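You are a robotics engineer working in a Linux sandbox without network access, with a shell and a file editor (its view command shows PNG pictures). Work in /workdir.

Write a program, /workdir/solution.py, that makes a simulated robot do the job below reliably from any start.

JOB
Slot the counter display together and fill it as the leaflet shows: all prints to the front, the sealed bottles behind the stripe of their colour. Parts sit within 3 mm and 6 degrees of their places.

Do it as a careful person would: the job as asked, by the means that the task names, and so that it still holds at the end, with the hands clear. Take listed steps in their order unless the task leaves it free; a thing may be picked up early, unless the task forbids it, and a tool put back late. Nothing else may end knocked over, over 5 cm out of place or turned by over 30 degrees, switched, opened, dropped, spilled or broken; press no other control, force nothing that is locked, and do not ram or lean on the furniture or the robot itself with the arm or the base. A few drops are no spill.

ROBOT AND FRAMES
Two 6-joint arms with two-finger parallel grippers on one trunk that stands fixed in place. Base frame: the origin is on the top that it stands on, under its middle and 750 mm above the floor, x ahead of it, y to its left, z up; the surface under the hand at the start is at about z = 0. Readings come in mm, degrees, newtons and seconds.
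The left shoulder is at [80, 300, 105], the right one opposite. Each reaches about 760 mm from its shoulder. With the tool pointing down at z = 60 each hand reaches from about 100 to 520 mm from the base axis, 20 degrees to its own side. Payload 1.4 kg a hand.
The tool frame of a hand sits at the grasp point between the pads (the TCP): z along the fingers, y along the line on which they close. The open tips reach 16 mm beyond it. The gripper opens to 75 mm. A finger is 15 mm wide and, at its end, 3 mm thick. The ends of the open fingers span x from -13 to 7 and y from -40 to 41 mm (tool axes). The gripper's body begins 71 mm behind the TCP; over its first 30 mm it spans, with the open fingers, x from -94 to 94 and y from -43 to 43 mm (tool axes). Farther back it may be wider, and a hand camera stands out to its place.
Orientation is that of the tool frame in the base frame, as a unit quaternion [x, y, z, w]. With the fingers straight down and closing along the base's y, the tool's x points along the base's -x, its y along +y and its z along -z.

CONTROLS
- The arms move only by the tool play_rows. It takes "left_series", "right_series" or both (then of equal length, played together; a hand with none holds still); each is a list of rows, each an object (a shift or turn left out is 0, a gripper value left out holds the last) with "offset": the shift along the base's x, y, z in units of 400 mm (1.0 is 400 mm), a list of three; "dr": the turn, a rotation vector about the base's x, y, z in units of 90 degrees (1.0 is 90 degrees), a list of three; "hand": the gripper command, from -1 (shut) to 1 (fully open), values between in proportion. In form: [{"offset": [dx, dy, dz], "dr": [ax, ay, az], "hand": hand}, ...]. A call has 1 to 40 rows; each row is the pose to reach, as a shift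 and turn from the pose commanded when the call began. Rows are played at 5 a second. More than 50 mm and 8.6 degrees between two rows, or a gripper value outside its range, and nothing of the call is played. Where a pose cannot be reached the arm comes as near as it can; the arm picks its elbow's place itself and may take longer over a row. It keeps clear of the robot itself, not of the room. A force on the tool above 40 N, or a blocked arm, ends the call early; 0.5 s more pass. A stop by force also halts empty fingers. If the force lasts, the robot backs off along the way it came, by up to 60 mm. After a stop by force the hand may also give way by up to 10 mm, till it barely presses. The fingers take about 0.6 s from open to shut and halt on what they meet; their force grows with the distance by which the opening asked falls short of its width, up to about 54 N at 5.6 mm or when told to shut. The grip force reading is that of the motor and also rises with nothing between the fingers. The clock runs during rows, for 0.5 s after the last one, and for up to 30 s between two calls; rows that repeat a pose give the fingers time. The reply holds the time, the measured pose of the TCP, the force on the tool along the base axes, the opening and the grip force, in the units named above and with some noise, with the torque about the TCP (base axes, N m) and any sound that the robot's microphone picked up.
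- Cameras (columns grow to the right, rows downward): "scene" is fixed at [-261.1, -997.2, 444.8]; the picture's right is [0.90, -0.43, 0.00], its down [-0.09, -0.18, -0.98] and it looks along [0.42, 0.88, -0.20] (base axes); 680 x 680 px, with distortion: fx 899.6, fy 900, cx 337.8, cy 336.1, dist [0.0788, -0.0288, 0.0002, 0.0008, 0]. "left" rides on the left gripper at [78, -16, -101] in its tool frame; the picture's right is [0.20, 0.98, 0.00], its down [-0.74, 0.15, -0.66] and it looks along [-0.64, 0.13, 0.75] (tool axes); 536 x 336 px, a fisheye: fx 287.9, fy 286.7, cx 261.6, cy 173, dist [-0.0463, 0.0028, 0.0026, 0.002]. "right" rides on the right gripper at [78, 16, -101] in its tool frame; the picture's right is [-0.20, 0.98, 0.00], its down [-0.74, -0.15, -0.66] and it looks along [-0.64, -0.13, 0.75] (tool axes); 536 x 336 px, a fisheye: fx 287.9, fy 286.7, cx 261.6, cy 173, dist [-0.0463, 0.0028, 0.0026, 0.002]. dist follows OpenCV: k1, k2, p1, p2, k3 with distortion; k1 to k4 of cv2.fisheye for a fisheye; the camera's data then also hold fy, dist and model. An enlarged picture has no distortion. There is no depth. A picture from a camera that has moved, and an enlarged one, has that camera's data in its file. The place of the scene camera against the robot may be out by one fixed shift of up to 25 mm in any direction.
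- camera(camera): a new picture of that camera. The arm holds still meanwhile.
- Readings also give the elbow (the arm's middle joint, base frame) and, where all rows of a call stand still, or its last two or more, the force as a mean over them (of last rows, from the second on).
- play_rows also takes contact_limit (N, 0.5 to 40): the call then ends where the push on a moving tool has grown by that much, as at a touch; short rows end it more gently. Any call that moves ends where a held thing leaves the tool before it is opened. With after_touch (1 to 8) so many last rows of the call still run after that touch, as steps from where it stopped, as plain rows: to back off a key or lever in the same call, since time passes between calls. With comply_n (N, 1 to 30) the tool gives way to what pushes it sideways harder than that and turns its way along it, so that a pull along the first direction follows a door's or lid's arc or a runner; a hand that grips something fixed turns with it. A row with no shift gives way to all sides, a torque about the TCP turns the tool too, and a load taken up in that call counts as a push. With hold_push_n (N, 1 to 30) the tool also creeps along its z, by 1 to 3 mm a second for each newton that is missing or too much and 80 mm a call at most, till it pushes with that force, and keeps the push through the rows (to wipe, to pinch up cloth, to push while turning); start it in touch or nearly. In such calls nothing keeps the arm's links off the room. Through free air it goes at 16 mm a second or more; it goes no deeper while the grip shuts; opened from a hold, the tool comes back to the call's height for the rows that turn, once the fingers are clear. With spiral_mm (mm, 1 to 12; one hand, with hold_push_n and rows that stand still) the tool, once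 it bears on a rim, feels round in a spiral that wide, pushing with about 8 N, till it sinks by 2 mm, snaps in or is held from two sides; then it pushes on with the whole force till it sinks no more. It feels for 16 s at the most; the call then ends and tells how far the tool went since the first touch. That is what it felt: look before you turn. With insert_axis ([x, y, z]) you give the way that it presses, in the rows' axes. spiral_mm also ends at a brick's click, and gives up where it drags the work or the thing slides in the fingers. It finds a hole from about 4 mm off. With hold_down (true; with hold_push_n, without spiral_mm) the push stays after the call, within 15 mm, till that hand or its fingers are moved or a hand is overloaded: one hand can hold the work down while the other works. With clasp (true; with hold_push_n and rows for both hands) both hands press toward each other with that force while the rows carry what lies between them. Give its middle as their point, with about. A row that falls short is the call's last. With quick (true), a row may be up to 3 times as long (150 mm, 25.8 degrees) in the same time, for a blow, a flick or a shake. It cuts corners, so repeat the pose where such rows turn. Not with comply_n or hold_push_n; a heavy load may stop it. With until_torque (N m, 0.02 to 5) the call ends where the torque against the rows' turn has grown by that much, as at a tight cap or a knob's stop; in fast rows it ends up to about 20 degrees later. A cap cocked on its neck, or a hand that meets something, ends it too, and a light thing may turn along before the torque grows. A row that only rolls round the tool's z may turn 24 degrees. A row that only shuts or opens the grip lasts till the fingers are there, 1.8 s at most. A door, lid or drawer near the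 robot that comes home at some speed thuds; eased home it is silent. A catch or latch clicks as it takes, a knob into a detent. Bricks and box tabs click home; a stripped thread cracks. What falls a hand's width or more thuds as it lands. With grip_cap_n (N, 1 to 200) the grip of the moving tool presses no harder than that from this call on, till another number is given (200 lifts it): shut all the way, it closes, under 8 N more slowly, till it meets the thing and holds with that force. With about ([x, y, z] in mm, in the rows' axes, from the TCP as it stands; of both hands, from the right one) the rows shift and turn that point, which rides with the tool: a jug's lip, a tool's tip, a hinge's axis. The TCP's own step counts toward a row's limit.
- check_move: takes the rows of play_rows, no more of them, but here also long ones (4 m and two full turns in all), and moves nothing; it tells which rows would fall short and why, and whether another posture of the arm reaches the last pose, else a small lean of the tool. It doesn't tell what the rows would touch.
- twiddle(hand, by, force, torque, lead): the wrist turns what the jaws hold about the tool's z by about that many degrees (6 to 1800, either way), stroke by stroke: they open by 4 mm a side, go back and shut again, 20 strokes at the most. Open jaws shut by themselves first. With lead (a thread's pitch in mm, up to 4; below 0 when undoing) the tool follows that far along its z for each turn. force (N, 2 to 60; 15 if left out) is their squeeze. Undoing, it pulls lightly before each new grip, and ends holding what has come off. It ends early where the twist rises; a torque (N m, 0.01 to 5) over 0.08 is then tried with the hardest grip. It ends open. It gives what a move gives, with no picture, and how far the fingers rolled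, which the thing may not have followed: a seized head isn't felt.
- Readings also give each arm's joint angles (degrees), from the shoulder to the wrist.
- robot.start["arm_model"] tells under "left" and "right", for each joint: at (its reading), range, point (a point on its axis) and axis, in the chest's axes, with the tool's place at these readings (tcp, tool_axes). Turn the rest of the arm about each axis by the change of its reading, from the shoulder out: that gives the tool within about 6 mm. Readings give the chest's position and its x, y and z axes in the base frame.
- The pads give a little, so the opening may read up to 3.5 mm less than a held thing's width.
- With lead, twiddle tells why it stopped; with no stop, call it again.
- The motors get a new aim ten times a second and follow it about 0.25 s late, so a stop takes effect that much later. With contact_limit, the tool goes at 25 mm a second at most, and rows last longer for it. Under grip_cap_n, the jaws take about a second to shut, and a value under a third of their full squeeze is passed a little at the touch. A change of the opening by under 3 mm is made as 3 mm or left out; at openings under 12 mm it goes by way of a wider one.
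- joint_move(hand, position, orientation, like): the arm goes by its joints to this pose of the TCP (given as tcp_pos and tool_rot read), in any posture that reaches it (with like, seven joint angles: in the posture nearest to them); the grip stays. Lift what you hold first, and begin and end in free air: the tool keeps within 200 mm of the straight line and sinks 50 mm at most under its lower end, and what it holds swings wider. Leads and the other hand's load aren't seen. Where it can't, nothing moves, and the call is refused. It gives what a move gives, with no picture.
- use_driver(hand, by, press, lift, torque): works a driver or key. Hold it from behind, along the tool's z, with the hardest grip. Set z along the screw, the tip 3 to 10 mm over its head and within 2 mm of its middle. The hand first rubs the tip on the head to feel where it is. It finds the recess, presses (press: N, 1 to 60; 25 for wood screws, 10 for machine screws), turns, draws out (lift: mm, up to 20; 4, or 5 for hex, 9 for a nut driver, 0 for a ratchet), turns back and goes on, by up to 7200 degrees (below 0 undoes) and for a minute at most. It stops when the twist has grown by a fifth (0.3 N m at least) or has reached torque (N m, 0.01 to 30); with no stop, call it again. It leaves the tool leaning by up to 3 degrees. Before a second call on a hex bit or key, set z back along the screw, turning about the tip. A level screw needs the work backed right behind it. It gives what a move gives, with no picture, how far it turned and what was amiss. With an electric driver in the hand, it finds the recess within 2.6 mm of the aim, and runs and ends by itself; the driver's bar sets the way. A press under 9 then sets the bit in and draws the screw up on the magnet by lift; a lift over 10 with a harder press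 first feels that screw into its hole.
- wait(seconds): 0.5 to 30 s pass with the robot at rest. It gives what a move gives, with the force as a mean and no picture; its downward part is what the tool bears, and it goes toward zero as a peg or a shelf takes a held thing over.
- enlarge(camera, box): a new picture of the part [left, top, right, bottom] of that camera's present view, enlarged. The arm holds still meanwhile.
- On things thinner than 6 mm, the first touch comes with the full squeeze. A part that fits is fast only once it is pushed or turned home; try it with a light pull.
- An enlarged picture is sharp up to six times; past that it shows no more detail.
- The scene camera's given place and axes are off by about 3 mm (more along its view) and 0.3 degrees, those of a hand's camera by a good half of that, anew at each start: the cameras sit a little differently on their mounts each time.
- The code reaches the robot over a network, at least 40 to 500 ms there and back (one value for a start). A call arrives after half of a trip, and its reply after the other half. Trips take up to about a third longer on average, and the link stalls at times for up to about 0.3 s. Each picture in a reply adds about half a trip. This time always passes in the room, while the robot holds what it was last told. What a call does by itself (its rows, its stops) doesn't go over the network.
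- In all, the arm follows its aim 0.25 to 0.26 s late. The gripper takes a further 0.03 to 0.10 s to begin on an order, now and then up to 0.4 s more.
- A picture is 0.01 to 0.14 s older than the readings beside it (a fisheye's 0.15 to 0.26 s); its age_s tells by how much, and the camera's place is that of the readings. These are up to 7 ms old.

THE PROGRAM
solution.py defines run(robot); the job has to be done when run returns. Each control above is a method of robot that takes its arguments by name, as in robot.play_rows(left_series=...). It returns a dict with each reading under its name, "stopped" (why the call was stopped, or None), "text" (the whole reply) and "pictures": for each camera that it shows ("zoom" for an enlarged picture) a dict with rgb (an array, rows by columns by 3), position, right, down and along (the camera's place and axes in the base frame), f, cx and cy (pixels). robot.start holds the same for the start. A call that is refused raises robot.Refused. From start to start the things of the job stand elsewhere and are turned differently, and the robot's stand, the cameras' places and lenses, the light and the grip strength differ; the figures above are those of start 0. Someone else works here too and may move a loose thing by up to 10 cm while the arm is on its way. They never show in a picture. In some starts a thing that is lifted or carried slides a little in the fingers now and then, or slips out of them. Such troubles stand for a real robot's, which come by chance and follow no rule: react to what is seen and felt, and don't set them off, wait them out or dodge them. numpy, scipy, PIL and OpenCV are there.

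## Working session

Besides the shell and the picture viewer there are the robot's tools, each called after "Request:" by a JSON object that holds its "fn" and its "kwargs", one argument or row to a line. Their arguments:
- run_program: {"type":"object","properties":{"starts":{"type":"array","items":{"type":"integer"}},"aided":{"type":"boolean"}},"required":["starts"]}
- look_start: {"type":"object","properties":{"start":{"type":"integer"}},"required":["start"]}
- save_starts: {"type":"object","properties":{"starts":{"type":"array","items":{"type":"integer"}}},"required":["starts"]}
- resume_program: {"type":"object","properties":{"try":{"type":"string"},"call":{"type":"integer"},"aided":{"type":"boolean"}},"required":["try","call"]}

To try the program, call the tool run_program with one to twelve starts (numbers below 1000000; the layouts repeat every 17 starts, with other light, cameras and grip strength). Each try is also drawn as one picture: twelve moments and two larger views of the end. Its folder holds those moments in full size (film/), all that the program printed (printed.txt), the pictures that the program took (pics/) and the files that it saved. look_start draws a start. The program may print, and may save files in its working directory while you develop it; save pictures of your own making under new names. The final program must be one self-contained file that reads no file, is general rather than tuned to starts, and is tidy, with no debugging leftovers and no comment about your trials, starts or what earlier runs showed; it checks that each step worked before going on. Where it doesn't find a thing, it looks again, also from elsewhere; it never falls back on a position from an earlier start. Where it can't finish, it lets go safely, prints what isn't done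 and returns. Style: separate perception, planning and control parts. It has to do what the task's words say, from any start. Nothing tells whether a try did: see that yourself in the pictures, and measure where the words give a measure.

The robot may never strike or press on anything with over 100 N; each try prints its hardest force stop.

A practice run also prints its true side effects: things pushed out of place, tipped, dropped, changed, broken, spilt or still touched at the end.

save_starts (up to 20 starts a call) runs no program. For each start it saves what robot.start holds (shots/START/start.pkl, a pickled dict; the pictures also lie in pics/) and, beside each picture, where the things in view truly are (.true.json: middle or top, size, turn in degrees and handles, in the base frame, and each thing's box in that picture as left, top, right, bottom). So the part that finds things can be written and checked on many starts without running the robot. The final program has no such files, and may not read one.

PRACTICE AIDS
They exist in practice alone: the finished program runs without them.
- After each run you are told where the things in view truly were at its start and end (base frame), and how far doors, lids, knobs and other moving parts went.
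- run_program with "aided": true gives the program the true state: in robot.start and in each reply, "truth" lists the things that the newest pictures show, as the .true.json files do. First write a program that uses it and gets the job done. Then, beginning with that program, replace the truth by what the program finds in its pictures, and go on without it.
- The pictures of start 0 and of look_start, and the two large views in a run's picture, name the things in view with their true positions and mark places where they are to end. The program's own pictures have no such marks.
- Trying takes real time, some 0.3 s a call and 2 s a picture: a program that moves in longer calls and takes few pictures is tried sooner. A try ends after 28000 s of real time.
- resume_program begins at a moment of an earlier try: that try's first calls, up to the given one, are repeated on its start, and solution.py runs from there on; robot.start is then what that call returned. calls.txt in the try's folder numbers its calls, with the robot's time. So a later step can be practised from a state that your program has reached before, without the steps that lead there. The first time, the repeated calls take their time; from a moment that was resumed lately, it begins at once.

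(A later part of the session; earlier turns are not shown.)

```bash
cd /workdir; sed -n 1,460p solution.py
```

```text
"""Slots the counter display together and fills it, following its leaflet.

The file has four parts: geometry and the shapes of the things, perception, planning, and control.
Lengths are in mm and angles in degrees. A pose is a 4 x 4 matrix.
"""
from collections import namedtuple
from copy import copy
from functools import partial

import cv2
import numpy as np
from scipy.optimize import least_squares
from scipy.spatial import ConvexHull
from scipy.spatial.transform import Rotation

# ======================================================================================
# Geometry
# ======================================================================================

X, Y, Z = np.eye(3)


def pose(rotation=None, position=(0, 0, 0)):
    matrix = np.eye(4)
    if rotation is not None:
        matrix[:3, :3] = rotation
    matrix[:3, 3] = position
    return matrix


def shift(x=0.0, y=0.0, z=0.0):
    return pose(None, (x, y, z))


def turn(vector):
    """Rotation matrix of a rotation vector in degrees."""
    return cv2.Rodrigues(np.radians(np.asarray(vector, float)))[0]


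def turn_vector(rotation):
    return np.degrees(Rotation.from_matrix(rotation).as_rotvec())


def flat_pose(x, y, yaw, z=0.0):
    return pose(turn(Z * yaw), (x, y, z))


def yaw_of(matrix):
    return np.degrees(np.arctan2(matrix[1, 0], matrix[0, 0]))


def inverse(matrix):
    return pose(matrix[:3, :3].T, -matrix[:3, :3].T @ matrix[:3, 3])


def apply(matrix, points):
    return np.asarray(points, float) @ matrix[:3, :3].T + matrix[:3, 3]


def small_pose(six):
    return pose(turn(six[3:]), six[:3])


def six_of(matrix):
    return np.r_[matrix[:3, 3], turn_vector(matrix[:3, :3])]


def difference(goal, now):
    """Shift and turn, along the outer frame's axes, that lead from one pose to another."""
    return np.r_[goal[:3, 3] - now[:3, 3], turn_vector(goal[:3, :3] @ now[:3, :3].T)]


def moved(matrix, six):
    return pose(turn(six[3:]) @ matrix[:3, :3], matrix[:3, 3] + six[:3])


def carried_motion(offset):
    """The matrix that turns a small move of a carrier into that of a thing at this offset on it."""
    back = offset[:3, :3].T
    matrix = np.zeros((6, 6))
    matrix[:3, :3] = matrix[3:, 3:] = back
    matrix[:3, 3:] = back @ np.radians(np.cross(np.eye(3), offset[:3, 3])).T
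    return matrix


def unit(vectors):
    vectors = np.asarray(vectors, float)
    return vectors / np.maximum(np.linalg.norm(vectors, axis=-1, keepdims=True), 1e-9)


def wrap(angle, period=360.0):
    return (angle + period / 2) % period - period / 2


def tool_pose(position, yaw=0.0, lean=0.0):
    """Fingers down, then leaned so that they point toward the heading yaw."""
    return pose(turn(Z * yaw) @ turn(-Y * lean) @ np.diag([-1.0, 1.0, -1.0]), position)


class Solid:
    """A convex solid with rounded edges: its face planes, and its edges with the faces that meet there."""

    def __init__(self, corners, colour, radius=0.0):
        self.corners = np.asarray(corners, float)
        self.colour, self.radius = colour, radius
        planes = ConvexHull(self.corners).equations
        self.planes = planes[np.sort(np.unique(planes.round(4) + 0.0, axis=0, return_index=True)[1])]
        on_plane = np.abs(self.corners @ self.planes[:, :3].T + self.planes[:, 3]) < 1e-4
        self.edges = []
        for i in range(len(self.planes)):
            for j in range(i):
                ends = self.corners[on_plane[:, i] & on_plane[:, j]]
                if len(ends) == 2:
                    self.edges.append((ends[0], ends[1], self.planes[i, :3], self.planes[j, :3]))


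def box(xs, ys, zs, colour, radius=0.0):
    return Solid([(x, y, z) for x in xs for y in ys for z in zs], colour, radius)


class Shape:
    """A rigid group of solids, with points spread along their edges."""

    by_tint = False      # whether its outline is told by colour alone, whatever the brightness behind it

    def __init__(self, solids, spacing=3.0, least=2):
        self.solids = solids
        faces = max(len(solid.planes) for solid in solids)
        self.planes = np.array([np.resize(solid.planes, (faces, 4)) for solid in solids], np.float32)
        self.colours = np.array([solid.colour for solid in solids], float)
        self.corners = np.vstack([solid.corners for solid in solids])
        self.middle = (self.corners.min(axis=0) + self.corners.max(axis=0)) / 2
        self.extent = np.linalg.norm(self.corners - self.middle, axis=1).max()
        rows = []
        for index, solid in enumerate(solids):
            for start, end, normal_a, normal_b in solid.edges:
                length = np.linalg.norm(end - start)
                margin = min(solid.radius + 0.7, 0.4 * length)
                count = max(least, round((length - 2 * margin) / spacing)) if length > 0.3 else 0
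                for along in np.linspace(margin, length - margin, count):
                    tangent = (end - start) / length
                    point, beside = start + along * tangent, 0.02 * (normal_a - normal_b)
                    if solid.radius or not any(self.holds(point + side, solid.colour) for side in (beside, -beside)):
                        rows.append(np.r_[point, tangent, normal_a, normal_b, solid.radius, index])
        rows = np.array(rows)
        self.points, self.tangents = rows[:, 0:3], rows[:, 3:6]
        self.normals_a, self.normals_b = rows[:, 6:9], rows[:, 9:12]
        self.radii, self.owners = rows[:, 12], rows[:, 13].astype(int)

    def holds(self, point, colour):
        """Whether a point lies inside a solid of that colour: an edge beside it is a seam that does not show."""
        return np.any(np.all(self.planes @ np.r_[point, 1] < 0, axis=1) & np.all(self.colours == colour, axis=1))

    def cast(self, origin, directions):
        """For each ray: the distance to the first solid met (inf if none), that solid, and the face's normal."""
        normals = self.planes[..., :3]
        height = normals @ origin.astype(np.float32) + self.planes[..., 3]
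        slope = (directions.astype(np.float32) @ normals.reshape(-1, 3).T).reshape(-1, *height.shape)
        slope[np.abs(slope) < 1e-7] = 1e-7
        reach = -height / slope
        entries = np.where(slope < 0, reach, -np.inf)
        entry, leave = entries.max(axis=2), np.where(slope > 0, reach, np.inf).min(axis=2)
        entry = np.where((entry < leave) & (entry > 0), entry, np.inf)
        solid = entry.argmin(axis=1)
        rays = np.arange(len(directions))
        return entry[rays, solid], solid, normals[solid, entries[rays, solid].argmax(axis=1)]

    def outline(self, eye):
        """The edge points that face the eye, moved onto the rounding; with the side on which each looks outward."""
        sight = unit(eye - self.points)
        facing_a, facing_b = np.sum(sight * self.normals_a, 1), np.sum(sight * self.normals_b, 1)
        middle = self.normals_a + self.normals_b
        axis = self.points - middle * (self.radii / (1 + np.sum(self.normals_a * self.normals_b, 1)))[:, None]
        across = unit(np.cross(self.tangents, sight))
        across *= np.where(np.sum(across * middle, 1) < 0, -1, 1)[:, None]
        crease = np.minimum(facing_a, facing_b) > 0.03
        points = axis + self.radii[:, None] * np.where(crease[:, None], unit(middle), across)
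        return points, across, crease, np.maximum(facing_a, facing_b) > 0.03



# ======================================================================================
# The things of the job
# ======================================================================================

TABLE, WALL, GRIPPER = (60, 38, 20), (150, 155, 160), (35, 35, 38)
WHITE, PLATE = (190, 195, 190), (40, 45, 52)
KRAFT, TEAL, RACK, RAIL = (135, 110, 75), (20, 85, 90), (115, 85, 62), (75, 55, 38)
YELLOW, GREEN, PINK, PAPER = (170, 145, 20), (35, 115, 70), (140, 70, 115), (170, 172, 175)
LIQUID = (123, 113, 65)
BOTTLE_COLOURS = {"lemon": ((145, 121, 35), (117, 105, 76)),      # the label's bands, and the sprayer
                  "mint": ((72, 133, 90), (86, 113, 99)),
                  "rose": ((129, 76, 96), (115, 85, 100))}
PRINTS = {"lemon": "06711110864443056433457036322363085333840",    # the word's ink, 0 to 9, every 3 degrees
          "mint": "00000039443445802830853335701149211000000",
          "rose": "00001852247304632236402643453067333310000"}

FLOOR, TILE_TOP, POST_TOP = 12.0, 20.0, 52.0     # heights on the display's base
PITCH = 45.0                                     # from one bottle's cell to the next
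ROWS, CELLS = (22.1, -22.5), 6                   # where the back and the front row stand, and how many bottles in all
RACK_FLOOR = 8.0
ON_TABLE = (4, 4, 4, 1, 1, 1)
BOTTLE_HEIGHT, WAIST, LABEL_RADIUS = 120.5, 70.0, 19.35


class Thing:
    """A rigid thing that is carried by another, by a hand, or (carrier None) by the room.

    home is where it is expected on its carrier, play how far it may be from there (three shifts and three
    turns along its own axes), offset where it was last seen, and taken where it lay in the hand at the grip.
    """

    def __init__(self, name, shape):
        self.name, self.shape, self.taken = name, shape, None
        self.put(None, np.eye(4), ON_TABLE)

    def put(self, carrier, home, play):
        self.carrier, self.home, self.offset, self.play = carrier, home, home, np.array(play, float)

    @property
    def pose(self):
        return self.offset if self.carrier is None else self.carrier.pose @ self.offset

    def stiffness(self):
        """The matrix that turns a small move of the thing into shares of its play. If held, it turns about the grip."""
        pivot = inverse(self.home)[:3, 3] * isinstance(self.carrier, Gripper)
        return carried_motion(shift(*pivot)) / self.play[:, None]


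class Gripper(Thing):
    """A hand, in the tool's frame. The boards that are seen in it show where the plane between its pads truly lies."""

    def __init__(self):
        super().__init__("gripper", None)
        self.planes = []

    @property
    def pads(self):
        """The pose of that plane in the tool's frame."""
        return small_pose(np.median(self.planes, axis=0)) if self.planes else np.eye(4)

    def note_plane(self, held):
        normal = held[:3, 1]
        self.planes.append((0, held[:3, 3] @ normal, 0, np.degrees(normal[2]), 0, -np.degrees(normal[0])))

    def flatten(self, held):
        """The nearest pose, in the tool's frame, at which a board lies flat between the pads."""
        held = inverse(self.pads) @ held
        squared = turn(np.degrees(np.cross(held[:3, 1], Y * np.sign(held[1, 1])))) @ held[:3, :3]
        return self.pads @ pose(squared, held[:3, 3] * (1, 0, 1))


class Board(Thing):
    """A board of the kit. Its x runs along it, its y through it and its z up from the middle of its foot."""

    squeeze = 200

    def __init__(self, name, solids, slot, seat, sag=0.0):
        super().__init__(name, Shape(solids, 2.0, 6))
        self.shape.by_tint = name != "sign"
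        self.length, self.thickness, self.height = np.ptp(self.shape.corners, axis=0)
        self.foot = np.array([-X, X]) * self.length / 2
        self.in_rack = pose(turn(Y * sag) @ turn(Z * -90), (slot_x(slot), 0, RACK_FLOOR))
        self.seat = flat_pose(*seat, FLOOR)


class Round(Shape):
    """A bottle's shape about its z, with the rings and flanks at which its colour changes."""

    def __init__(self, band, cap):
        def drum(profile, colour):
            angles = np.radians(np.arange(0, 360, 36))
            return Solid([(r * np.cos(a), r * np.sin(a), z) for r, z in profile for a in angles], colour)

        def tint(colour):
            return np.subtract(colour, np.mean(colour))

        super().__init__([drum(((21, 0), (21, 62)), LIQUID), drum(((21, 62), (12, 74)), LIQUID),
                          drum(((12.5, 74), (11, BOTTLE_HEIGHT)), cap)], 50.0)
        to_liquid = tint(LIQUID) - tint(band)
        self.rings = [(LABEL_RADIUS, 21.9, (3, 65), -to_liquid, 0.4), (LABEL_RADIUS, 25.05, (3, 65), -tint(band), 1),
                      (LABEL_RADIUS, 43.9, (3, 65), tint(band), 1), (LABEL_RADIUS, 53.3, (3, 65), to_liquid, 0.6),
                      (9.2, 75.7, (5, 65), tint(cap) - tint(LIQUID), 0.4), (6.55, 115.9, (95, 175), -tint(cap), 1)]
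        self.flanks = [(LABEL_RADIUS, (45, 53), -tint(band), 0.6), (LABEL_RADIUS, (26, 43), -np.array(PAPER), 0.4),
                       (10.7, (80, 92), -tint(cap), 0.5), (6.9, (102, 115), -tint(cap), 0.8)]


class Bottle(Thing):
    """A sealed bottle. Its z runs up from the middle of its foot, and its prints face along its x, both ways."""

    squeeze, thickness = 35, 19.5      # it is held by its clear cover

    def __init__(self, kind):
        super().__init__(kind + " bottle", Round(*BOTTLE_COLOURS[kind]))
        self.kind, self.seat = kind, None
        self.foot = np.array([-X, X]) * LABEL_RADIUS

    @property
    def lies(self):
        return self.pose[2, 2] < 0.7

    @property
    def waist(self):
        return apply(self.pose, WAIST * Z)


def lying(heading):
    """The pose, from the place under its waist, of a bottle that lies with its top toward a heading."""
    return flat_pose(0, 0, heading + 180, 22) @ pose(turn(-Y * 90)) @ shift(z=-WAIST)


def slot_x(slot):
    return -119.0 + 34.0 * slot


def base_shape():
    """The plate with its six tiles, its four corner posts and the ticket's holder."""
    solids = [box((-82, 62), (-85, 85), (0, FLOOR), PLATE, 2.0)]
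    for x in (-PITCH / 2, PITCH / 2):
        for y in (-PITCH, 0, PITCH):
            solids.append(box((x - 20.55, x + 20.55), (y - 20.55, y + 20.55), (FLOOR, TILE_TOP), WHITE, 1.1))
    pillars = (((37.45, 43.1), (60, 65.6)), ((42.4, 53.5), (64.85, 76.05)),
               ((37.45, 42.4), (70.45, 76.05)), ((47.95, 53.5), (60, 64.85)))
    for a in (-1, 1):
        for b in (-1, 1):
            solids += [box(a * np.array(xs), b * np.array(ys), (FLOOR, POST_TOP), WHITE, 1.0) for xs, ys in pillars]
        solids.append(box((-71 + 1.4 * a, -71 + 7.6 * a), (-31, 31), (FLOOR, TILE_TOP), WHITE, 1.0))
        solids.append(box((-74, -68), (26 * a, 32 * a), (FLOOR, TILE_TOP), WHITE, 1.0))
    return Shape(solids, 2.5)


def rack_shape():
    """The plate with a pair of rails for each board."""
    solids = [box((-135.3, 135.3), (-72.1, 72.1), (0, RACK_FLOOR), RACK, 1.3)]
    for slot, thickness in enumerate((2, 3, 3, 3, 4, 4, 4, 4)):
        for a in (-1, 1):
            xs = slot_x(slot) + a * (thickness / 2 + np.array([0.3, 6.6]))
            solids.append(box(xs, (-34.8, 34.8), (RACK_FLOOR, 19.5 if slot < 4 else 26), RAIL, 1.3))
    return Shape(solids, 4.0)


def kit():
    """The boards by their names, each with its slot in the rack and its seat (x, y, yaw) on the base."""
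    def sheet(outline, thickness, colour):
        return Solid([(x, y, z) for x, z in outline for y in (-thickness / 2, thickness / 2)], colour)

    def plain(xs, zs, thickness, colour):
        return sheet([(x, z) for x in xs for z in zs], thickness, colour)

    def label(xs, zs, colour):
        return box(xs, (-2.05, -1.9), zs, colour)

    side = [sheet([(-42, 0), (42, 0), (42, 85), (-42, 52.3)], 4, TEAL)]
    short = [plain((-43, 43), (25, 50), 3, KRAFT)] + [plain((1.9 * a, 43 * a), (0, 25), 3, KRAFT) for a in (-1, 1)]
    long = [plain((-65.5, 65.5), (0, 25), 3, KRAFT),
            sheet([(a * x, z) for a in (-1, 1) for x, z in ((20.6, 25), (20.6, 47.6), (18.2, 50))], 3, KRAFT)]
    for a in (-1, 1):
        wing = ((24.4, 25), (24.4, 47.6), (26.8, 50), (65.5, 50), (65.5, 25))
        long.append(sheet([(a * x, z) for x, z in wing], 3, KRAFT))
    stripes = (-59.1, YELLOW), (-19.7, GREEN), (19.7, PINK)
    front = [plain((-64.5, 64.5), (0, 52), 4, TEAL)] + [label((x, x + 39.4), (8.6, 48.7), ink) for x, ink in stripes]
    sign = [plain((-64.5, 64.5), (0, 185), 4, TEAL),
            label((-58.7, 58.7), (141.3, 182.3), PAPER), label((-58.7, 58.7), (132, 141.3), YELLOW)]
    boards = [Board("left side board", side, 5, (0, 68, 0)),
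              Board("right side board", side, 6, (0, -68, 0)),
              Board("long divider", long, 3, (0, 0, -90)),
              Board("left short divider", short, 2, (0, PITCH / 2, 0), -3),
              Board("right short divider", short, 1, (0, -PITCH / 2, 0), -3),
              Board("front board", front, 4, (-45.5, 0, -90)),
              Board("sign", sign, 7, (45.5, 0, -90), 2),
              Board("price ticket", [plain((-25, 25), (0, 32), 2, YELLOW)], 0, (-71, 0, -90), 2)]
    return {board.name: board for board in boards}


def gripper_shape(opening, margin=2.5):
    """Fingers and body in the tool's frame, a little larger than they are."""
    solids = [box((-94, 32), (-45, 45), (-101, -66), GRIPPER)]
    for a in (-1, 1):
        inner = max(opening / 2 - margin, 0)
        tip = [(x, a * y, 16 + margin) for x in (-8 - margin, 7.5 + margin) for y in (inner, opening / 2 + 3 + margin)]
        root = [(x, a * y, -68) for x in (-90, 14 + margin) for y in (inner, opening / 2 + 25 + margin)]
        solids.append(Solid(tip + root, GRIPPER))
    return Shape(solids, 8.0)

# ======================================================================================
# Perception
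# ======================================================================================

class View:
    """One picture with its lens. Points are given in the camera's frame: right, down, along."""

    def __init__(self, picture):
        self.rgb = np.asarray(picture["rgb"], np.float32)
        self.height, self.width = self.rgb.shape[:2]
        self.focal = np.array([picture["f"], picture.get("fy", picture["f"])], float)
        self.centre = np.array([picture["cx"], picture["cy"]], float)
        self.model = picture.get("model") if "dist" in picture else None
        self.dist = np.asarray(picture.get("dist", ()), float)
        axes = np.column_stack([picture["right"], picture["down"], picture["along"]])
        self.read_pose = pose(Rotation.from_matrix(axes).as_matrix(), picture["position"])
        self.pose = self.read_pose
        self.smooth = cv2.GaussianBlur(self.rgb, (0, 0), 0.7)

    def project(self, points):
        x, y, z = np.moveaxis(np.asarray(points, float), -1, 0)
        if self.model == "fisheye":
            radius = np.maximum(np.hypot(x, y), 1e-9)
            angle = np.arctan2(radius, z)
            bent = np.minimum(angle, 1.3) ** 2
            scale = angle * (1 + bent * np.polyval(self.dist[::-1], bent)) / radius
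            x, y = x * scale, y * scale
        else:
            z = np.maximum(z, 1e-3)
            x, y = x / z, y / z
            if self.model is not None:
                k1, k2, p1, p2, k3 = self.dist
                r2 = np.minimum(x * x + y * y, 2.0)
                scale = 1 + r2 * (k1 + r2 * (k2 + r2 * k3))
                x, y = (x * scale + 2 * p1 * x * y + p2 * (r2 + 2 * x * x),
                        y * scale + p1 * (r2 + 2 * y * y) + 2 * p2 * x * y)
        return np.stack([x, y], -1) * self.focal + self.centre

    def shows(self, points):
        pixels = self.project(points)
        return (points[..., 2] > 20) & np.all((pixels >= 3) & (pixels <= (self.width - 4, self.height - 4)), axis=-1)

    def over_table(self, points):
        """Which points are seen too flatly to have the table behind them."""
        return unit(points) @ self.pose[2, :3] > -self.pose[2, 3] / 800

    def sample(self, pixels, image=None):
        """Colours at an array (rows, columns, 2) of pixel places."""
        pixels = np.clip(pixels, -10, 5000).astype(np.float32)
        return cv2.remap(self.smooth if image is None else image, pixels[..., 0], pixels[..., 1],
                         cv2.INTER_LINEAR, borderMode=cv2.BORDER_REPLICATE)

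    def find_steps(self, pixels, normals, colours, either_way, reach):
        """Along each normal: where, near the pixel, the picture gains most of the colour; and how much."""
        if len(pixels) == 0:
            return np.zeros(0), np.zeros(0)
        offsets = np.arange(-np.ceil(reach) - 1, np.ceil(reach) + 1.1, 0.5)
        line = pixels[:, None] + offsets[None, :, None] * normals[:, None]
        along = (normals[:, ::-1] * (-1, 1))[:, None]
        profile = sum(self.sample(line + k * along) for k in (-1.2, 0.0, 1.2)) / 3
        rise = np.einsum("nsc,nc->ns", profile[:, 2:] - profile[:, :-2], colours)
        rise = np.where(either_way[:, None], np.abs(rise), rise)
        before, top, after, offsets = rise[:, :-2], rise[:, 1:-1], rise[:, 2:], offsets[2:-2]
        peaks = np.where((top >= before) & (top > after), top, 0)
        best = np.arange(len(pixels)), np.argmax(peaks * np.exp(-0.7 * (offsets / reach) ** 2), axis=1)
        bend = np.maximum(2 * top[best] - before[best] - after[best], 1e-6)
        return offsets[best[1]] + np.clip(0.25 * (after[best] - before[best]) / bend, -0.25, 0.25), peaks[best]


class Edges:
    """Edge points of a shape, paired with the places where a picture shows them."""

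    def __init__(self, view, shape, placed, scenery, reach):
        """Looks within reach pixels of where the edges are expected, with the shape so placed before the camera."""
        self.view = view
        expect = round_edges if isinstance(shape, Round) else sharp_edges
```

```bash
cd /workdir; sed -n 460,970p solution.py
```

```text
        expect = round_edges if isinstance(shape, Round) else sharp_edges
        points, tangents, outward, contrast, either_way, trust = expect(view, shape, placed, scenery)
        seen = apply(placed, points)
        pixels = view.project(seen)
        step = view.project(apply(placed, points + 0.2 * tangents)) - pixels
        length = np.linalg.norm(step, axis=1) / 0.2 * np.linalg.norm(seen, axis=1) / view.focal[0]
        normals = unit(step)[:, ::-1] * (-1, 1)
        normals *= np.sign(np.sum((view.project(apply(placed, points + 0.2 * outward)) - pixels) * normals, 1))[:, None]
        keep = length > 0.1

        self.points, self.normals = points[keep], normals[keep]
        self.trust = (trust * np.minimum(length, 1.0) ** 0.5)[keep]
        place, strength = view.find_steps(pixels[keep], self.normals, unit(contrast[keep]), either_way[keep], reach)
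        self.pixels = pixels[keep] + place[:, None] * self.normals
        self.weights = self.trust * np.clip((strength - 2) / 8, 0, 1)

    def errors(self, placed):
        """How far, in pixels, each point misses its edge."""
        return np.sum((self.view.project(apply(placed, self.points)) - self.pixels) * self.normals, 1)

    def equations(self, placed, scale):
        """Normal equations for a small move of the shape along its own axes; errors beyond scale count little."""
        errors = self.errors(placed)
        slope = np.column_stack([self.errors(placed @ shift(*axis * 0.01)) - errors for axis in (X, Y, Z)]) / 0.01
        slope = np.hstack([slope, np.radians(np.cross(self.points, slope))])
        weight = (self.weights / (1 + (errors / scale) ** 2) / (2 * scale)) ** 2
        return slope.T @ (slope * weight[:, None]), slope.T @ (weight * errors)

    def tally(self, placed, within):
        """How much of the expected edges the picture shows in their places, and how much was expected."""
        near = np.exp(-0.5 * (self.errors(placed) / within) ** 2)
        return np.sum(near * self.weights * self.trust), np.sum(self.trust ** 2)


def sharp_edges(view, shape, placed, scenery):
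    """The edge points of flat-faced solids that should show.

    With each come its tangent, its outer side, the colour gained toward that side, whether the colour may as well
    be lost, and how far to trust it.
    """
    points, across, crease, faces_eye = shape.outline(inverse(placed)[:3, 3])
    index = np.flatnonzero(faces_eye & view.shows(apply(placed, points)))
    seen = apply(placed, points[index])
    gap = (0.5 * shape.radii[index, None] + 0.5) * across[index] @ placed[:3, :3].T
    inside, outside = trace(unit(seen - gap), scenery), trace(unit(seen + gap), scenery)
    outside[1][np.isinf(outside[0]) & view.over_table(seen)] = WALL
    own = shape.planes[shape.owners[index]]
    keep = np.ones(len(index), bool)
    for side, (depth, _, _) in zip((-1, 1), (inside, outside)):
        met = apply(inverse(placed), unit(seen + side * gap) * np.minimum(depth, 1e4)[:, None])
        on_own = np.max(np.einsum("nfk,nk->nf", own[..., :3], met) + own[..., 3], axis=1) < 0.2
        keep &= (depth > np.linalg.norm(seen, axis=1) - 4) | on_own
    alike = np.abs(outside[1] - inside[1]).max(axis=1) < 1
    contrast = np.where(alike[:, None], inside[1], outside[1] * outside[2][:, None] - inside[1] * inside[2][:, None])
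    tint = contrast - contrast.mean(axis=1, keepdims=True)
    contrast = np.where((shape.by_tint & ~alike & (np.linalg.norm(tint, axis=1) > 20))[:, None], tint, contrast)
    keep &= np.where(alike, crease[index] | (inside[2] != outside[2]), np.linalg.norm(contrast, axis=1) > 15)
    trust = np.where(alike, np.where((inside[2] != outside[2]) & (shape.radii[index] == 0), 0.7, 0.35), 1.0)
    index = index[keep]
    return points[index], shape.tangents[index], across[index], contrast[keep], alike[keep], trust[keep]


def round_edges(view, shape, placed, scenery):
    """The same for a round thing: its rings and flanks."""
    eye = inverse(placed)[:3, 3]
    bearing, rows = np.arctan2(eye[1], eye[0]), []

    def add(radius, height, angle, flank, contrast, trust):
        out = np.array([np.cos(bearing + angle), np.sin(bearing + angle), 0])
        around = np.cross(Z, out)
        tangent, outward = (Z, out) if flank else (around, Z if abs(angle) < np.radians(80) else out)
        rows.append(np.r_[radius * out + height * Z, tangent, outward, contrast, trust])

    for radius, height, (first, last), contrast, trust in shape.rings:
        for angle in np.radians(np.linspace(first, last, round((last - first) * radius / 130))):
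            for side in (-1, 1):
                add(radius, height, side * angle, False, contrast, trust)
    for radius, (low, high), contrast, trust in shape.flanks:
        for height in np.arange(low, high, 2.5):
            for side in (-1, 1):
                add(radius, height, side * np.arccos(min(radius / np.hypot(*eye[:2]), 1)), True, contrast, trust)
    rows = np.array(rows)
    rows = rows[in_sight(view, apply(placed, rows[:, :3]), [item for item in scenery if item[1] is not placed])]
    return rows[:, 0:3], rows[:, 3:6], rows[:, 6:9], rows[:, 9:12], np.zeros(len(rows), bool), rows[:, 12]


def in_sight(view, points, scenery):
    """Which points lie in the picture with nothing in front of them."""
    return view.shows(points) & (trace(unit(points), scenery)[0] > np.linalg.norm(points, axis=1) - 4)


def trace(directions, scenery):
    """Distance, expected colour and shade along rays from the camera, among (shape, pose) pairs."""
    distance = np.full(len(directions), np.inf)
    colour, shade = np.tile(np.array(TABLE, float), (len(directions), 1)), np.ones(len(directions))
    for shape, placed in scenery:
        origin, rays = inverse(placed)[:3, 3], directions @ placed[:3, :3]
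        near = np.flatnonzero(np.linalg.norm(np.cross(shape.middle - origin, rays), axis=1) < shape.extent)
        if len(near):
            reach, solid, normal = shape.cast(origin, rays[near])
            nearer = reach < distance[near]
            near = near[nearer]
            distance[near], colour[near] = reach[nearer], shape.colours[solid[nearer]]
            shade[near] = np.where(normal[nearer, 2] > 0.5, 1.0, 0.7)
    return distance, colour, shade


def fit(view, things, others, reaches):
    """Moves the things, within their play, till their edges lie on the picture's; others only hide them.

    Reaches are in degrees of view. Returns the agreement: the share of their edges that the picture shows in place.
    """
    eye = inverse(view.pose)
    placed = {thing: eye @ thing.pose for thing in things}
    fixed = [(other.shape, eye @ other.pose) for other in others]
    index = {thing: slice(6 * k, 6 * k + 6) for k, thing in enumerate(things)}

    def frame(thing):
        if thing.carrier in placed:
            return placed[thing.carrier]
        return eye if thing.carrier is None else eye @ thing.carrier.pose

    for reach in reaches:
        reach = max(np.radians(reach) * view.focal[0], 2.0)
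        scenery = fixed + [(thing.shape, placed[thing]) for thing in things]
        edges = {thing: Edges(view, thing.shape, placed[thing], scenery, reach) for thing in things}
        for _ in range(3):
            normal, right = np.zeros((6 * len(things),) * 2), np.zeros(6 * len(things))
            for thing in things:
                own = index[thing]
                matrix, vector = edges[thing].equations(placed[thing], max(0.5, reach / 3.5))
                slope = np.zeros((6, len(right)))
                slope[:, own] = np.eye(6)
                if thing.carrier in placed:
                    slope[:, index[thing.carrier]] = -carried_motion(thing.home)
                stiffness = thing.stiffness()
                slope, stray = stiffness @ slope, stiffness @ six_of(inverse(frame(thing) @ thing.home) @ placed[thing])
                normal += slope.T @ slope
                right += slope.T @ stray
                normal[own, own] += matrix
                right[own] += vector
            step = -np.linalg.solve(normal, right)
            placed = {thing: placed[thing] @ small_pose(step[index[thing]]) for thing in things}
    for thing in things:
        thing.offset = inverse(frame(thing)) @ placed[thing]
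    within = max(1.2, np.radians(0.15) * view.focal[0])
    good, expected = np.sum([edges[thing].tally(placed[thing], within) for thing in things], axis=0)
    return good / (expected + 3)


def search(view, things, others, xs, ys, yaws):
    """Finds where on the table the first thing, with those that it carries, looks most like the picture."""
    eye, root = inverse(view.pose), things[0]
    parts = [(thing.shape, inverse(root.pose) @ thing.pose) for thing in things]
    hiding = [(other.shape, eye @ other.pose) for other in others]
    low, high = root.shape.corners.min(axis=0) - 12, root.shape.corners.max(axis=0) + 12
    spacing = np.sqrt(np.prod((high - low)[:2]) / 1400)
    ground = np.mgrid[low[0]:high[0]:spacing, low[1]:high[1]:spacing, 0:1].reshape(3, -1).T
    ground[:, :2] += np.random.default_rng(0).uniform(-0.5, 0.5, (len(ground), 2)) * spacing

    def best_near(x, y, yaw, span, step):
        placed = eye @ flat_pose(x, y, yaw)
        points = apply(placed, ground)
        rays = unit(points)
        depth, colour, shade = trace(rays, [(shape, placed @ offset) for shape, offset in parts])
        points = np.where(np.isfinite(depth)[:, None], rays * np.minimum(depth, 1e4)[:, None], points)
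        shown = np.isinf(trace(rays, hiding)[0]) & view.shows(points)
        if shown.mean() < 0.3:
            return -1.0, x, y, yaw
        moves = np.mgrid[-span:span + 0.1:step, -span:span + 0.1:step, 0:1].reshape(3, -1).T
        found = np.sqrt(view.sample(view.project(points[shown] + (moves @ eye[:3, :3].T)[:, None])))
        wanted = np.sqrt(colour * shade[:, None])[shown]
        found = unit((found - found.mean(axis=1, keepdims=True)).reshape(len(moves), -1))
        scores = found @ unit((wanted - wanted.mean(axis=0)).ravel()) * min(1.0, shown.mean() / 0.6) ** 0.5
        return (scores.max(), *(moves[scores.argmax(), :2] + (x, y)), yaw)

    coarse = sorted((best_near(x, y, yaw, 20, 8) for x in np.arange(xs[0] + 20, xs[1] + 20, 48)
                     for y in np.arange(ys[0] + 20, ys[1] + 20, 48) for yaw in yaws), reverse=True)
    score, x, y, yaw = max(best_near(x, y, yaw + more, 6, 2) for _, x, y, yaw in coarse[:4] for more in range(-6, 7, 2))
    return flat_pose(x, y, yaw), score


def hues(colours):
    """Two numbers for a colour whatever its brightness: red against green, and yellow against blue."""
    colours = np.asarray(colours, np.float32)
    return colours @ np.float32([[1, 0.5], [-1, 0.5], [0, -1]]) / (colours.mean(axis=-1, keepdims=True) + 3)


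def bottle_likeness(view, white, places, axis):
    """For each kind: how much the picture looks like such a bottle with its foot at each place. And how much shows."""
    toward = unit(np.cross(axis, np.cross(view.pose[:3, 3] - places, axis)))[:, None]
    eye, picture = inverse(view.pose), hues(view.smooth * np.float32(150 / white))
    hidden = np.zeros(picture.shape[:2], np.uint8)
    for solid in view.hand.shape.solids:
        corners = apply(eye @ view.hand.pose, solid.corners)
        points = np.linspace(corners[:, None] + 0 * corners, corners[None] + 0 * corners[:, None], 6).reshape(-1, 3)
        cv2.fillConvexPoly(hidden, cv2.convexHull(view.project(points[points[:, 2] > 5]).astype(np.int32)), 1)

    def sight(radius, heights, angles):
        angle, height = np.reshape(np.meshgrid(np.radians(angles), heights), (2, -1, 1))
        out = np.cos(angle) * toward + np.sin(angle) * np.cross(axis, toward)
        points = apply(eye, places[:, None] + radius * out + height * axis)
        pixels = view.project(points)
        return view.sample(pixels, picture), view.shows(points) & (view.sample(pixels, hidden) == 0)

    def match(part, colour, spread):
        return np.mean(part[1] * np.exp(-0.5 * np.sum((part[0] - hues(colour)) ** 2, axis=-1) / spread ** 2), axis=1)

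    button, collar = sight(6.5, (102, 109, 115), (-50, 0, 50, 180)), sight(10.5, (79, 85, 91), (-45, 0, 45))
    band, paper = (sight(LABEL_RADIUS, heights, (-50, -25, 0, 25, 50)) for heights in ((47, 51), (30, 39)))
    body = sight(18, (60,), (-70, -35, 0, 35, 70))
    shown = np.mean([part[1].mean(axis=1) for part in (button, collar, band, paper)], axis=0)
    plain = match(paper, (100, 100, 100), 0.12) * (0.5 + 0.5 * match(body, LIQUID, 0.25))
    likeness = {}
    for kind, (stripe, cap) in BOTTLE_COLOURS.items():
        sprayer = (match(button, cap, 0.11) + match(collar, np.add(cap, 25), 0.12)) / 2       # the collar is paler
        likeness[kind] = 0.4 * sprayer + 0.6 * (sprayer * match(band, stripe, 0.18) * plain) ** (1 / 2)
    return likeness, shown


# How well the pictures show a bottle, its kind, the place on the table under its waist, and its pose from there.
Spot = namedtuple("Spot", "score kind place attitude")
LYING = [lying(heading) for heading in range(0, 360, 10)]


def spot_bottles(views, white, attitudes, xs, ys):
    """The spots where the pictures show a bottle in one of the attitudes, the likeliest first."""
    step = 2.5 if len(attitudes) == 1 else 5.0
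    grid = np.mgrid[xs[0]:xs[1]:step, ys[0]:ys[1]:step, 0:1][..., 0]
    peaks, spots = [], []
    for attitude in attitudes:
        places = grid.reshape(3, -1).T + attitude[:3, 3]
        found = [bottle_likeness(view, white, places, attitude[:3, 2]) for view in views]
        shown = np.maximum(sum(shown for _, shown in found), 0.5 + 0.35 * len(views))
        for kind in BOTTLE_COLOURS:
            score = sum(likeness[kind] for likeness, _ in found) / shown
            score = cv2.GaussianBlur(score.reshape(grid.shape[1:]).astype(np.float32), (0, 0), 1.75 / step)
            for i, j in np.argwhere((score == cv2.dilate(score, np.ones((9, 9)))) & (score > 0.12)):
                peaks.append(Spot(score[i, j], kind, grid[:, i, j], attitude))
    for peak in sorted(peaks, key=lambda peak: -peak.score):
        if all(np.linalg.norm(peak.place - spot.place) > 34 for spot in spots):
            spots.append(peak)
    return spots


def read_print(view, bottle, others):
    """By how much a bottle is to be turned about its axis for its word to lie on the picture's; and the misfit."""
    placed = inverse(view.pose) @ bottle.pose
    eye = inverse(placed)[:3, 3]
    angles = np.degrees(np.arctan2(eye[1], eye[0])) + np.arange(-58, 59.0)
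    around = LABEL_RADIUS * np.stack([np.cos(np.radians(angles)), np.sin(np.radians(angles)), 0 * angles], -1)
    points = apply(placed, around + np.arange(26, 42, 0.5)[:, None, None] * Z)
    shown = in_sight(view, points[-8], [(other.shape, inverse(view.pose) @ other.pose) for other in others])
    if shown.sum() < 60:
        return 0.0, 1.0
    light = view.sample(view.project(points), view.rgb).mean(axis=-1)
    paper = cv2.blur(cv2.dilate(np.percentile(light, 90, axis=0)[None], np.ones((1, 9))), (15, 1))[0]
    ink = (1 - light[-15:].mean(axis=0) / (paper + 1))[shown]
    word = np.array(list(PRINTS[bottle.kind]), float) * 0.8 / 9
    turns = np.arange(-90, 90, 0.5)
    wanted = np.interp(wrap(angles[shown] - turns[:, None], 180), np.arange(-60.5, 60, 3), word)
    misfit = np.var(wanted - ink, axis=1) + 0.3 * np.mean(wanted + 0.05 - ink, axis=1) ** 2
    return turns[misfit.argmin()], misfit.min() / misfit[np.abs(wrap(turns - turns[misfit.argmin()], 180)) > 8].min()


FINE, COARSE = (1.2, 0.7, 0.4, 0.25, 0.2), (3.0, 2.2, 1.5, 1.0, 0.7, 0.4, 0.25, 0.2)
IN_RACK, STANDING, FALLEN = (2, 0.3, 0.1, 1.5, 0.1, 0.3), (5, 5, 2, 0.5, 0.5, 1), (2, 5, 5, 6, 2, 1)
LET_GO, ROUGHLY = (1.5, 0.7, 1.5, 2, 1.5, 0.7), (20, 20, 20, 5, 5, 5)
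WORK_AREA = (170, 460), (-80, 420), (-28, -14, 0, 14, 28)

# The play of a held part about the grip, its play if it has slid, and how much better a slide has to agree.
Hold = namedtuple("Hold", "play slid margin")
BOARD_HOLD = Hold((0.7, 0.25, 0.7, 0.3, 0.4, 0.3), (1, 0.25, 4, 0.3, 3, 0.3), 0.06)
FIRST_HOLD = Hold((0.7, 0.5, 0.7, 0.6, 0.4, 0.6), (1, 0.5, 4, 0.6, 3, 0.6), 0.06)
SIGN_HOLD = Hold((1.5, 1.5, 4, 0.3, 0.5, 0.5), (6, 3, 6, 0.5, 3, 1), 0.1)
BOTTLE_HOLD = Hold((3, 1.5, 3, 1, 1.5, 1), (3, 1.5, 6, 2, 6, 2), 0.06)

# The slides that are tried: each a turn about the grip, a drop and, if any, a shift along the part.
SHORT_SLIDES = [(0, 0), (0, 3), (0, 6), (0, -3), (4, 2), (-4, 2), (8, 0)]
SHORT_SLIDES += [(0, drop, along) for drop in (-4, 0, 4) for along in (-4, 4)]
LONG_SLIDES = [(angle, drop) for angle in (0, -7, 7) for drop in (0, 10)]
BOTTLE_SLIDES = [(angle, drop) for angle in (0, -7, 7) for drop in (0, 8, 16, 24)]
SIGN_SLIDES = [(angle, drop) for angle in (0, -6, 6) for drop in (-4, 8, 20, 32, 44)]


def slid(offset, slides):
    """The offsets in the hand to which a part comes by these slides."""
    return [pose(turn(Y * angle)) @ offset @ shift(sum(along), 0, -drop) for angle, drop, *along in slides]


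def over_display(point):
    """Whether a point, given from the base, lies over it."""
    return np.abs(point[:2]).max() < 95


def carry_along(part, was, now):
    """Moves a part on its carrier so that it stands against the pose now as it did against the pose was."""
    part.offset = inverse(part.carrier.pose) @ now @ inverse(was) @ part.pose


class Scene:
    """The things of the job, each where it was last seen."""

    def __init__(self, hands):
        self.base, self.rack, self.boards = Thing("base", base_shape()), Thing("rack", rack_shape()), kit()
        self.bottles, self.hands = [], hands
        self.white, self.stripes = np.array(WHITE, float), {}
        for board in self.boards.values():
            board.put(self.rack, board.in_rack, IN_RACK)

    def parts(self):
        return list(self.boards.values()) + self.bottles

    def on(self, carrier):
        """A thing and the parts that it carries."""
        return [carrier] + [part for part in self.parts() if part.carrier is carrier]

    def frame(self, but=None):
        """The base and the boards on it."""
        return [thing for thing in self.on(self.base) if not isinstance(thing, Bottle) and thing is not but]

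    def update(self, view, things, reaches=FINE):
        """Fits the things to a picture. Returns how well they agree with it."""
        others = [thing for thing in self.hands + [self.base, self.rack] + self.parts() if thing not in things]
        for thing in things:
            if thing.carrier is None:
                thing.home = thing.offset
        return fit(view, things, others, reaches)

    def best_of(self, view, things, guesses, play, reaches=FINE):
        """Fits the things from each guess of the first one's offset. Keeps the best fit and returns its agreement."""
        first, before, fits = things[0], [thing.offset for thing in things], []
        for guess in guesses:
            for thing, offset in zip(things, before):
                thing.offset = offset
            first.put(first.carrier, guess, play)
            fits.append((self.update(view, things, reaches), [thing.offset for thing in things]))
        agreement, offsets = max(fits, key=lambda pair: pair[0])
        for thing, offset in zip(things, offsets):
            thing.offset = offset
        first.home = first.offset
        return agreement

    def refit(self, view, things, reaches=FINE):
        """Fits the base or the rack with parts on it; where they agree badly, from beside its place too."""
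        start = things[0].offset
        agreement = self.update(view, things, reaches)
        if agreement < 0.6:
            guesses = [things[0].offset] + [start @ shift(*3 * axis) for axis in (X, -X, Y, -Y)]
            agreement = self.best_of(view, things, guesses, ON_TABLE, reaches)
        return agreement

    def follow(self, view, part, hold, start, trials, reaches):
        """Fits a held part to a picture from its offset start, and tries whether it has slid in the fingers.

        A trial, with its guesses and reaches, is made where the agreement is under its limit. Returns the agreement.
        """
        agreement = self.best_of(view, [part], [start], hold.play, reaches)
        offset = part.offset
        for limit, guesses, reaches in trials:
            if agreement < limit:
                better = self.best_of(view, [part], guesses, hold.slid, reaches)
                if better > max(agreement + hold.margin, 0.4) and self.over_floor(part):
                    agreement, start, offset = better, part.offset, part.offset
        part.home, part.offset = start, offset
        return agreement

    def over_floor(self, part):
        """Whether a part is clear of what is under it: its seat, or beside the display the table."""
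        foot = apply(inverse(self.base.pose) @ part.pose, part.foot)
        return foot[:, 2].min() > part.seat[2, 3] * over_display(foot.mean(axis=0)) - 4

    def follow_bottle(self, view, bottle, reaches):
        """Fits a held bottle to a picture. Returns by how much it has slid down in the fingers."""
        trials = (0.8, [bottle.offset], COARSE), (0.4, slid(bottle.taken, BOTTLE_SLIDES), COARSE)
        self.follow(view, bottle, BOTTLE_HOLD, bottle.offset, trials, reaches)
        self.note_print(view, bottle)
        return (inverse(bottle.offset) @ bottle.taken)[2, 3]

    def note_held(self, view, part, close):
        """Fits the display and a held part to a picture. Returns how well the display agrees."""
        hand, base_was, by_other = part.carrier, self.base.pose, part.carrier is not self.hands[0]
        reaches = FINE if close and not by_other else COARSE
        agreement = self.refit(view, self.frame(), reaches)
        if by_other:
            carry_along(part, base_was, self.base.pose)
            trials = (0.8, [part.offset], COARSE), (0.25, slid(part.offset, LONG_SLIDES), COARSE)
            self.follow(view, part, SIGN_HOLD, part.offset, trials, reaches)
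        elif isinstance(part, Bottle):
            self.follow_bottle(view, part, reaches)
        else:
            start, taken = hand.flatten(part.home), hand.flatten(part.taken)
            trials = (0.85, slid(taken, SHORT_SLIDES) + [start], FINE), (0.25, slid(start, LONG_SLIDES), COARSE)
            hold = FIRST_HOLD if len(hand.planes) < 3 else BOARD_HOLD
            if self.follow(view, part, hold, start, trials * close, reaches) > 0.6 and close:
                hand.note_plane(part.offset)
        return agreement

    def find_sign(self, view):
        """Finds the sign in the other hand, which is known only roughly against the one that looks."""
        sign = self.boards["sign"]
        guesses = [guess @ shift(y=aside) for guess in slid(sign.offset, SIGN_SLIDES) for aside in (-6, 6)]
        self.best_of(view, [sign], guesses, (8, 8, 8, 2, 2, 2), COARSE)

    def find(self, view, root, near=False):
        """Searches a picture for the base or the rack: all over, or near its place. Returns whether it was found."""
        before = root.offset
        area = (*(before[:2, 3:] + (-48, 48)), yaw_of(before) + np.array([-6, 6])) if near else WORK_AREA
        guess, score = search(view, self.on(root), [view.hand], *area)
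        guesses = [guess] * int(score > 0.3) + [before] * near
        found = bool(guesses) and self.best_of(view, self.on(root), guesses, ROUGHLY, COARSE) > 0.4
        root.put(None, root.offset if found else before, ON_TABLE)
        return found

    def sight(self, view, root, roughly):
        """The pose of the base or the rack before the camera, if the picture shows it near its place."""
        before = root.offset
        found = not roughly and self.best_of(view, self.on(root), [before], ON_TABLE) > 0.5
        if not found:
            root.offset = before
            found = self.find(view, root, near=True)
        seen = inverse(view.pose) @ root.pose
        root.put(None, before, ON_TABLE)
        return seen if found else None

    def note_stripes(self, view):
        """Reads which kind of bottle belongs behind each stripe of the front board. Returns whether that was plain."""
        placed = inverse(view.pose) @ self.boards["front board"].pose
        spots = np.mgrid[-39.4:40:39.4, -14:15:4, -2:-1, 12:46:4]
        points = np.stack([spots[0] + spots[1], spots[2], spots[3]], -1).reshape(3, -1, 3)
        seen = np.median(hues(view.sample(view.project(apply(placed, points))) * 150 / self.white), axis=1)
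        bands = hues([band for band, _ in BOTTLE_COLOURS.values()])
        kinds = [list(BOTTLE_COLOURS)[k] for k in np.argmax(unit(seen) @ unit(bands).T, axis=1)]
        self.stripes = dict(zip(kinds, (PITCH, 0, -PITCH)))
        return len(set(kinds)) == 3 and np.linalg.norm(seen, axis=1).min() > 0.15

    def note_lean(self, view, ticket):
        """Finds and returns by how much the ticket leans to the front: its outline has to cover what is yellow."""
        eye = inverse(view.pose)
        seat = eye @ self.base.pose @ ticket.seat
        points = apply(seat, np.mgrid[-26:26:2.0, -9:9:0.15, ticket.height:ticket.height + 1].reshape(3, -1).T)
        points = points[view.shows(points)]
        behind = trace(unit(points), [(thing.shape, eye @ thing.pose) for thing in self.hands + [self.base]])[0]
        free = np.isfinite(behind) & (behind > np.linalg.norm(points, axis=1))
        yellow = hues(view.sample(view.project(points)[None])[0] * 150 / self.white)[:, 1] > 0.35

        def match(lean, foot):
            covered = trace(unit(points), [(ticket.shape, seat @ shift(y=foot) @ pose(turn(X * lean)))])[0] < behind
            return np.sum((covered == yellow)[free])

        _, lean, foot = max((match(lean, foot), lean, foot) for lean in np.arange(-12, 12.1, 0.5)
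                            for foot in 0.05 * lean + np.array([-0.4, 0, 0.4]))
        ticket.offset = ticket.seat @ shift(y=foot) @ pose(turn(X * lean))
        return lean

    def note_white(self, view):
        """Takes the colour of white things in this light from the base's tiles."""
        tiles = [(x, y, TILE_TOP) for x in (-30, -15, 15, 30) for y in (-PITCH, 0, PITCH)]
        pixels = view.project(apply(inverse(view.pose) @ self.base.pose, tiles))
        self.white = np.median(view.sample(pixels[None])[0], axis=0)

    def loose_spots(self, views, attitudes, xs, ys):
        """The spots outside the display where bottles seem to be."""
        spots = spot_bottles(views, self.white, attitudes, xs, ys)
        return [spot for spot in spots if not over_display(apply(inverse(self.base.pose), spot.place))]

    def note_bottles(self, views):
        """Replaces the loose bottles with those that the pictures show. Once none stands, fallen ones too."""
        self.bottles[:] = [bottle for bottle in self.bottles if bottle.carrier is not None]
        x, y = self.base.pose[:2, 3]
        area = (x - 180, x + 280), (y - 30, y + 400)
        spots = self.loose_spots(views, [shift(z=3)], *area)
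        if not any(spot.score > 0.3 for spot in spots):
            spots += [spot for spot in self.loose_spots(views, LYING, *area) if spot.score > 0.25]
        for spot in sorted(spots, key=lambda spot: -spot.score):
            if spot.score > 0.18 and sum(bottle.kind == spot.kind for bottle in self.bottles) < len(ROWS):
                self.bottles.append(Bottle(spot.kind))
                self.bottles[-1].put(None, shift(*spot.place) @ spot.attitude, STANDING)

    def loose_bottles(self):
        """The loose bottles, each given the next seat behind its stripe: in the seats' order, but fallen ones last."""
        loose = [bottle for bottle in self.bottles if bottle.carrier is None]
        for bottle in loose:
            row = sum(other.kind == bottle.kind and other.carrier is self.base for other in self.bottles)
            bottle.seat = flat_pose(ROWS[row], self.stripes[bottle.kind], 0, TILE_TOP)
        return sorted(loose, key=lambda bottle: (bottle.lies, -bottle.seat[0, 3], bottle.seat[1, 3]))

    def sight_bottle(self, view, bottle):
        """Finds a loose bottle near its place. Returns how well it agrees with the picture."""
        x, y, _ = bottle.waist
        attitudes, turns, play = [flat_pose(0, 0, yaw_of(bottle.pose), 3)], [0], STANDING
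        if bottle.lies:
            attitudes, turns, play = LYING, range(-9, 10, 3), FALLEN
        for spot in self.loose_spots([view], attitudes, (x - 20, x + 20), (y - 20, y + 20)):
            if spot.kind == bottle.kind:
                guesses = [flat_pose(*spot.place[:2], by) @ spot.attitude for by in turns]
                return self.best_of(view, [bottle], guesses, play, COARSE)
        return 0.0

    def note_print(self, view, bottle):
        """Turns a bottle about its axis as its print shows. Returns whether the print could be read."""
        others = [thing for thing in self.hands + self.parts() if thing is not bottle]
        by, doubt = read_print(view, bottle, others)
        read = doubt < (0.35 if bottle.carrier is not None and abs(by) > 8 else 0.65)     # a held one hardly turns
        if read:
            bottle.home, bottle.offset = bottle.home @ flat_pose(0, 0, by), bottle.offset @ flat_pose(0, 0, by)
        return read


# ======================================================================================
# Planning
```

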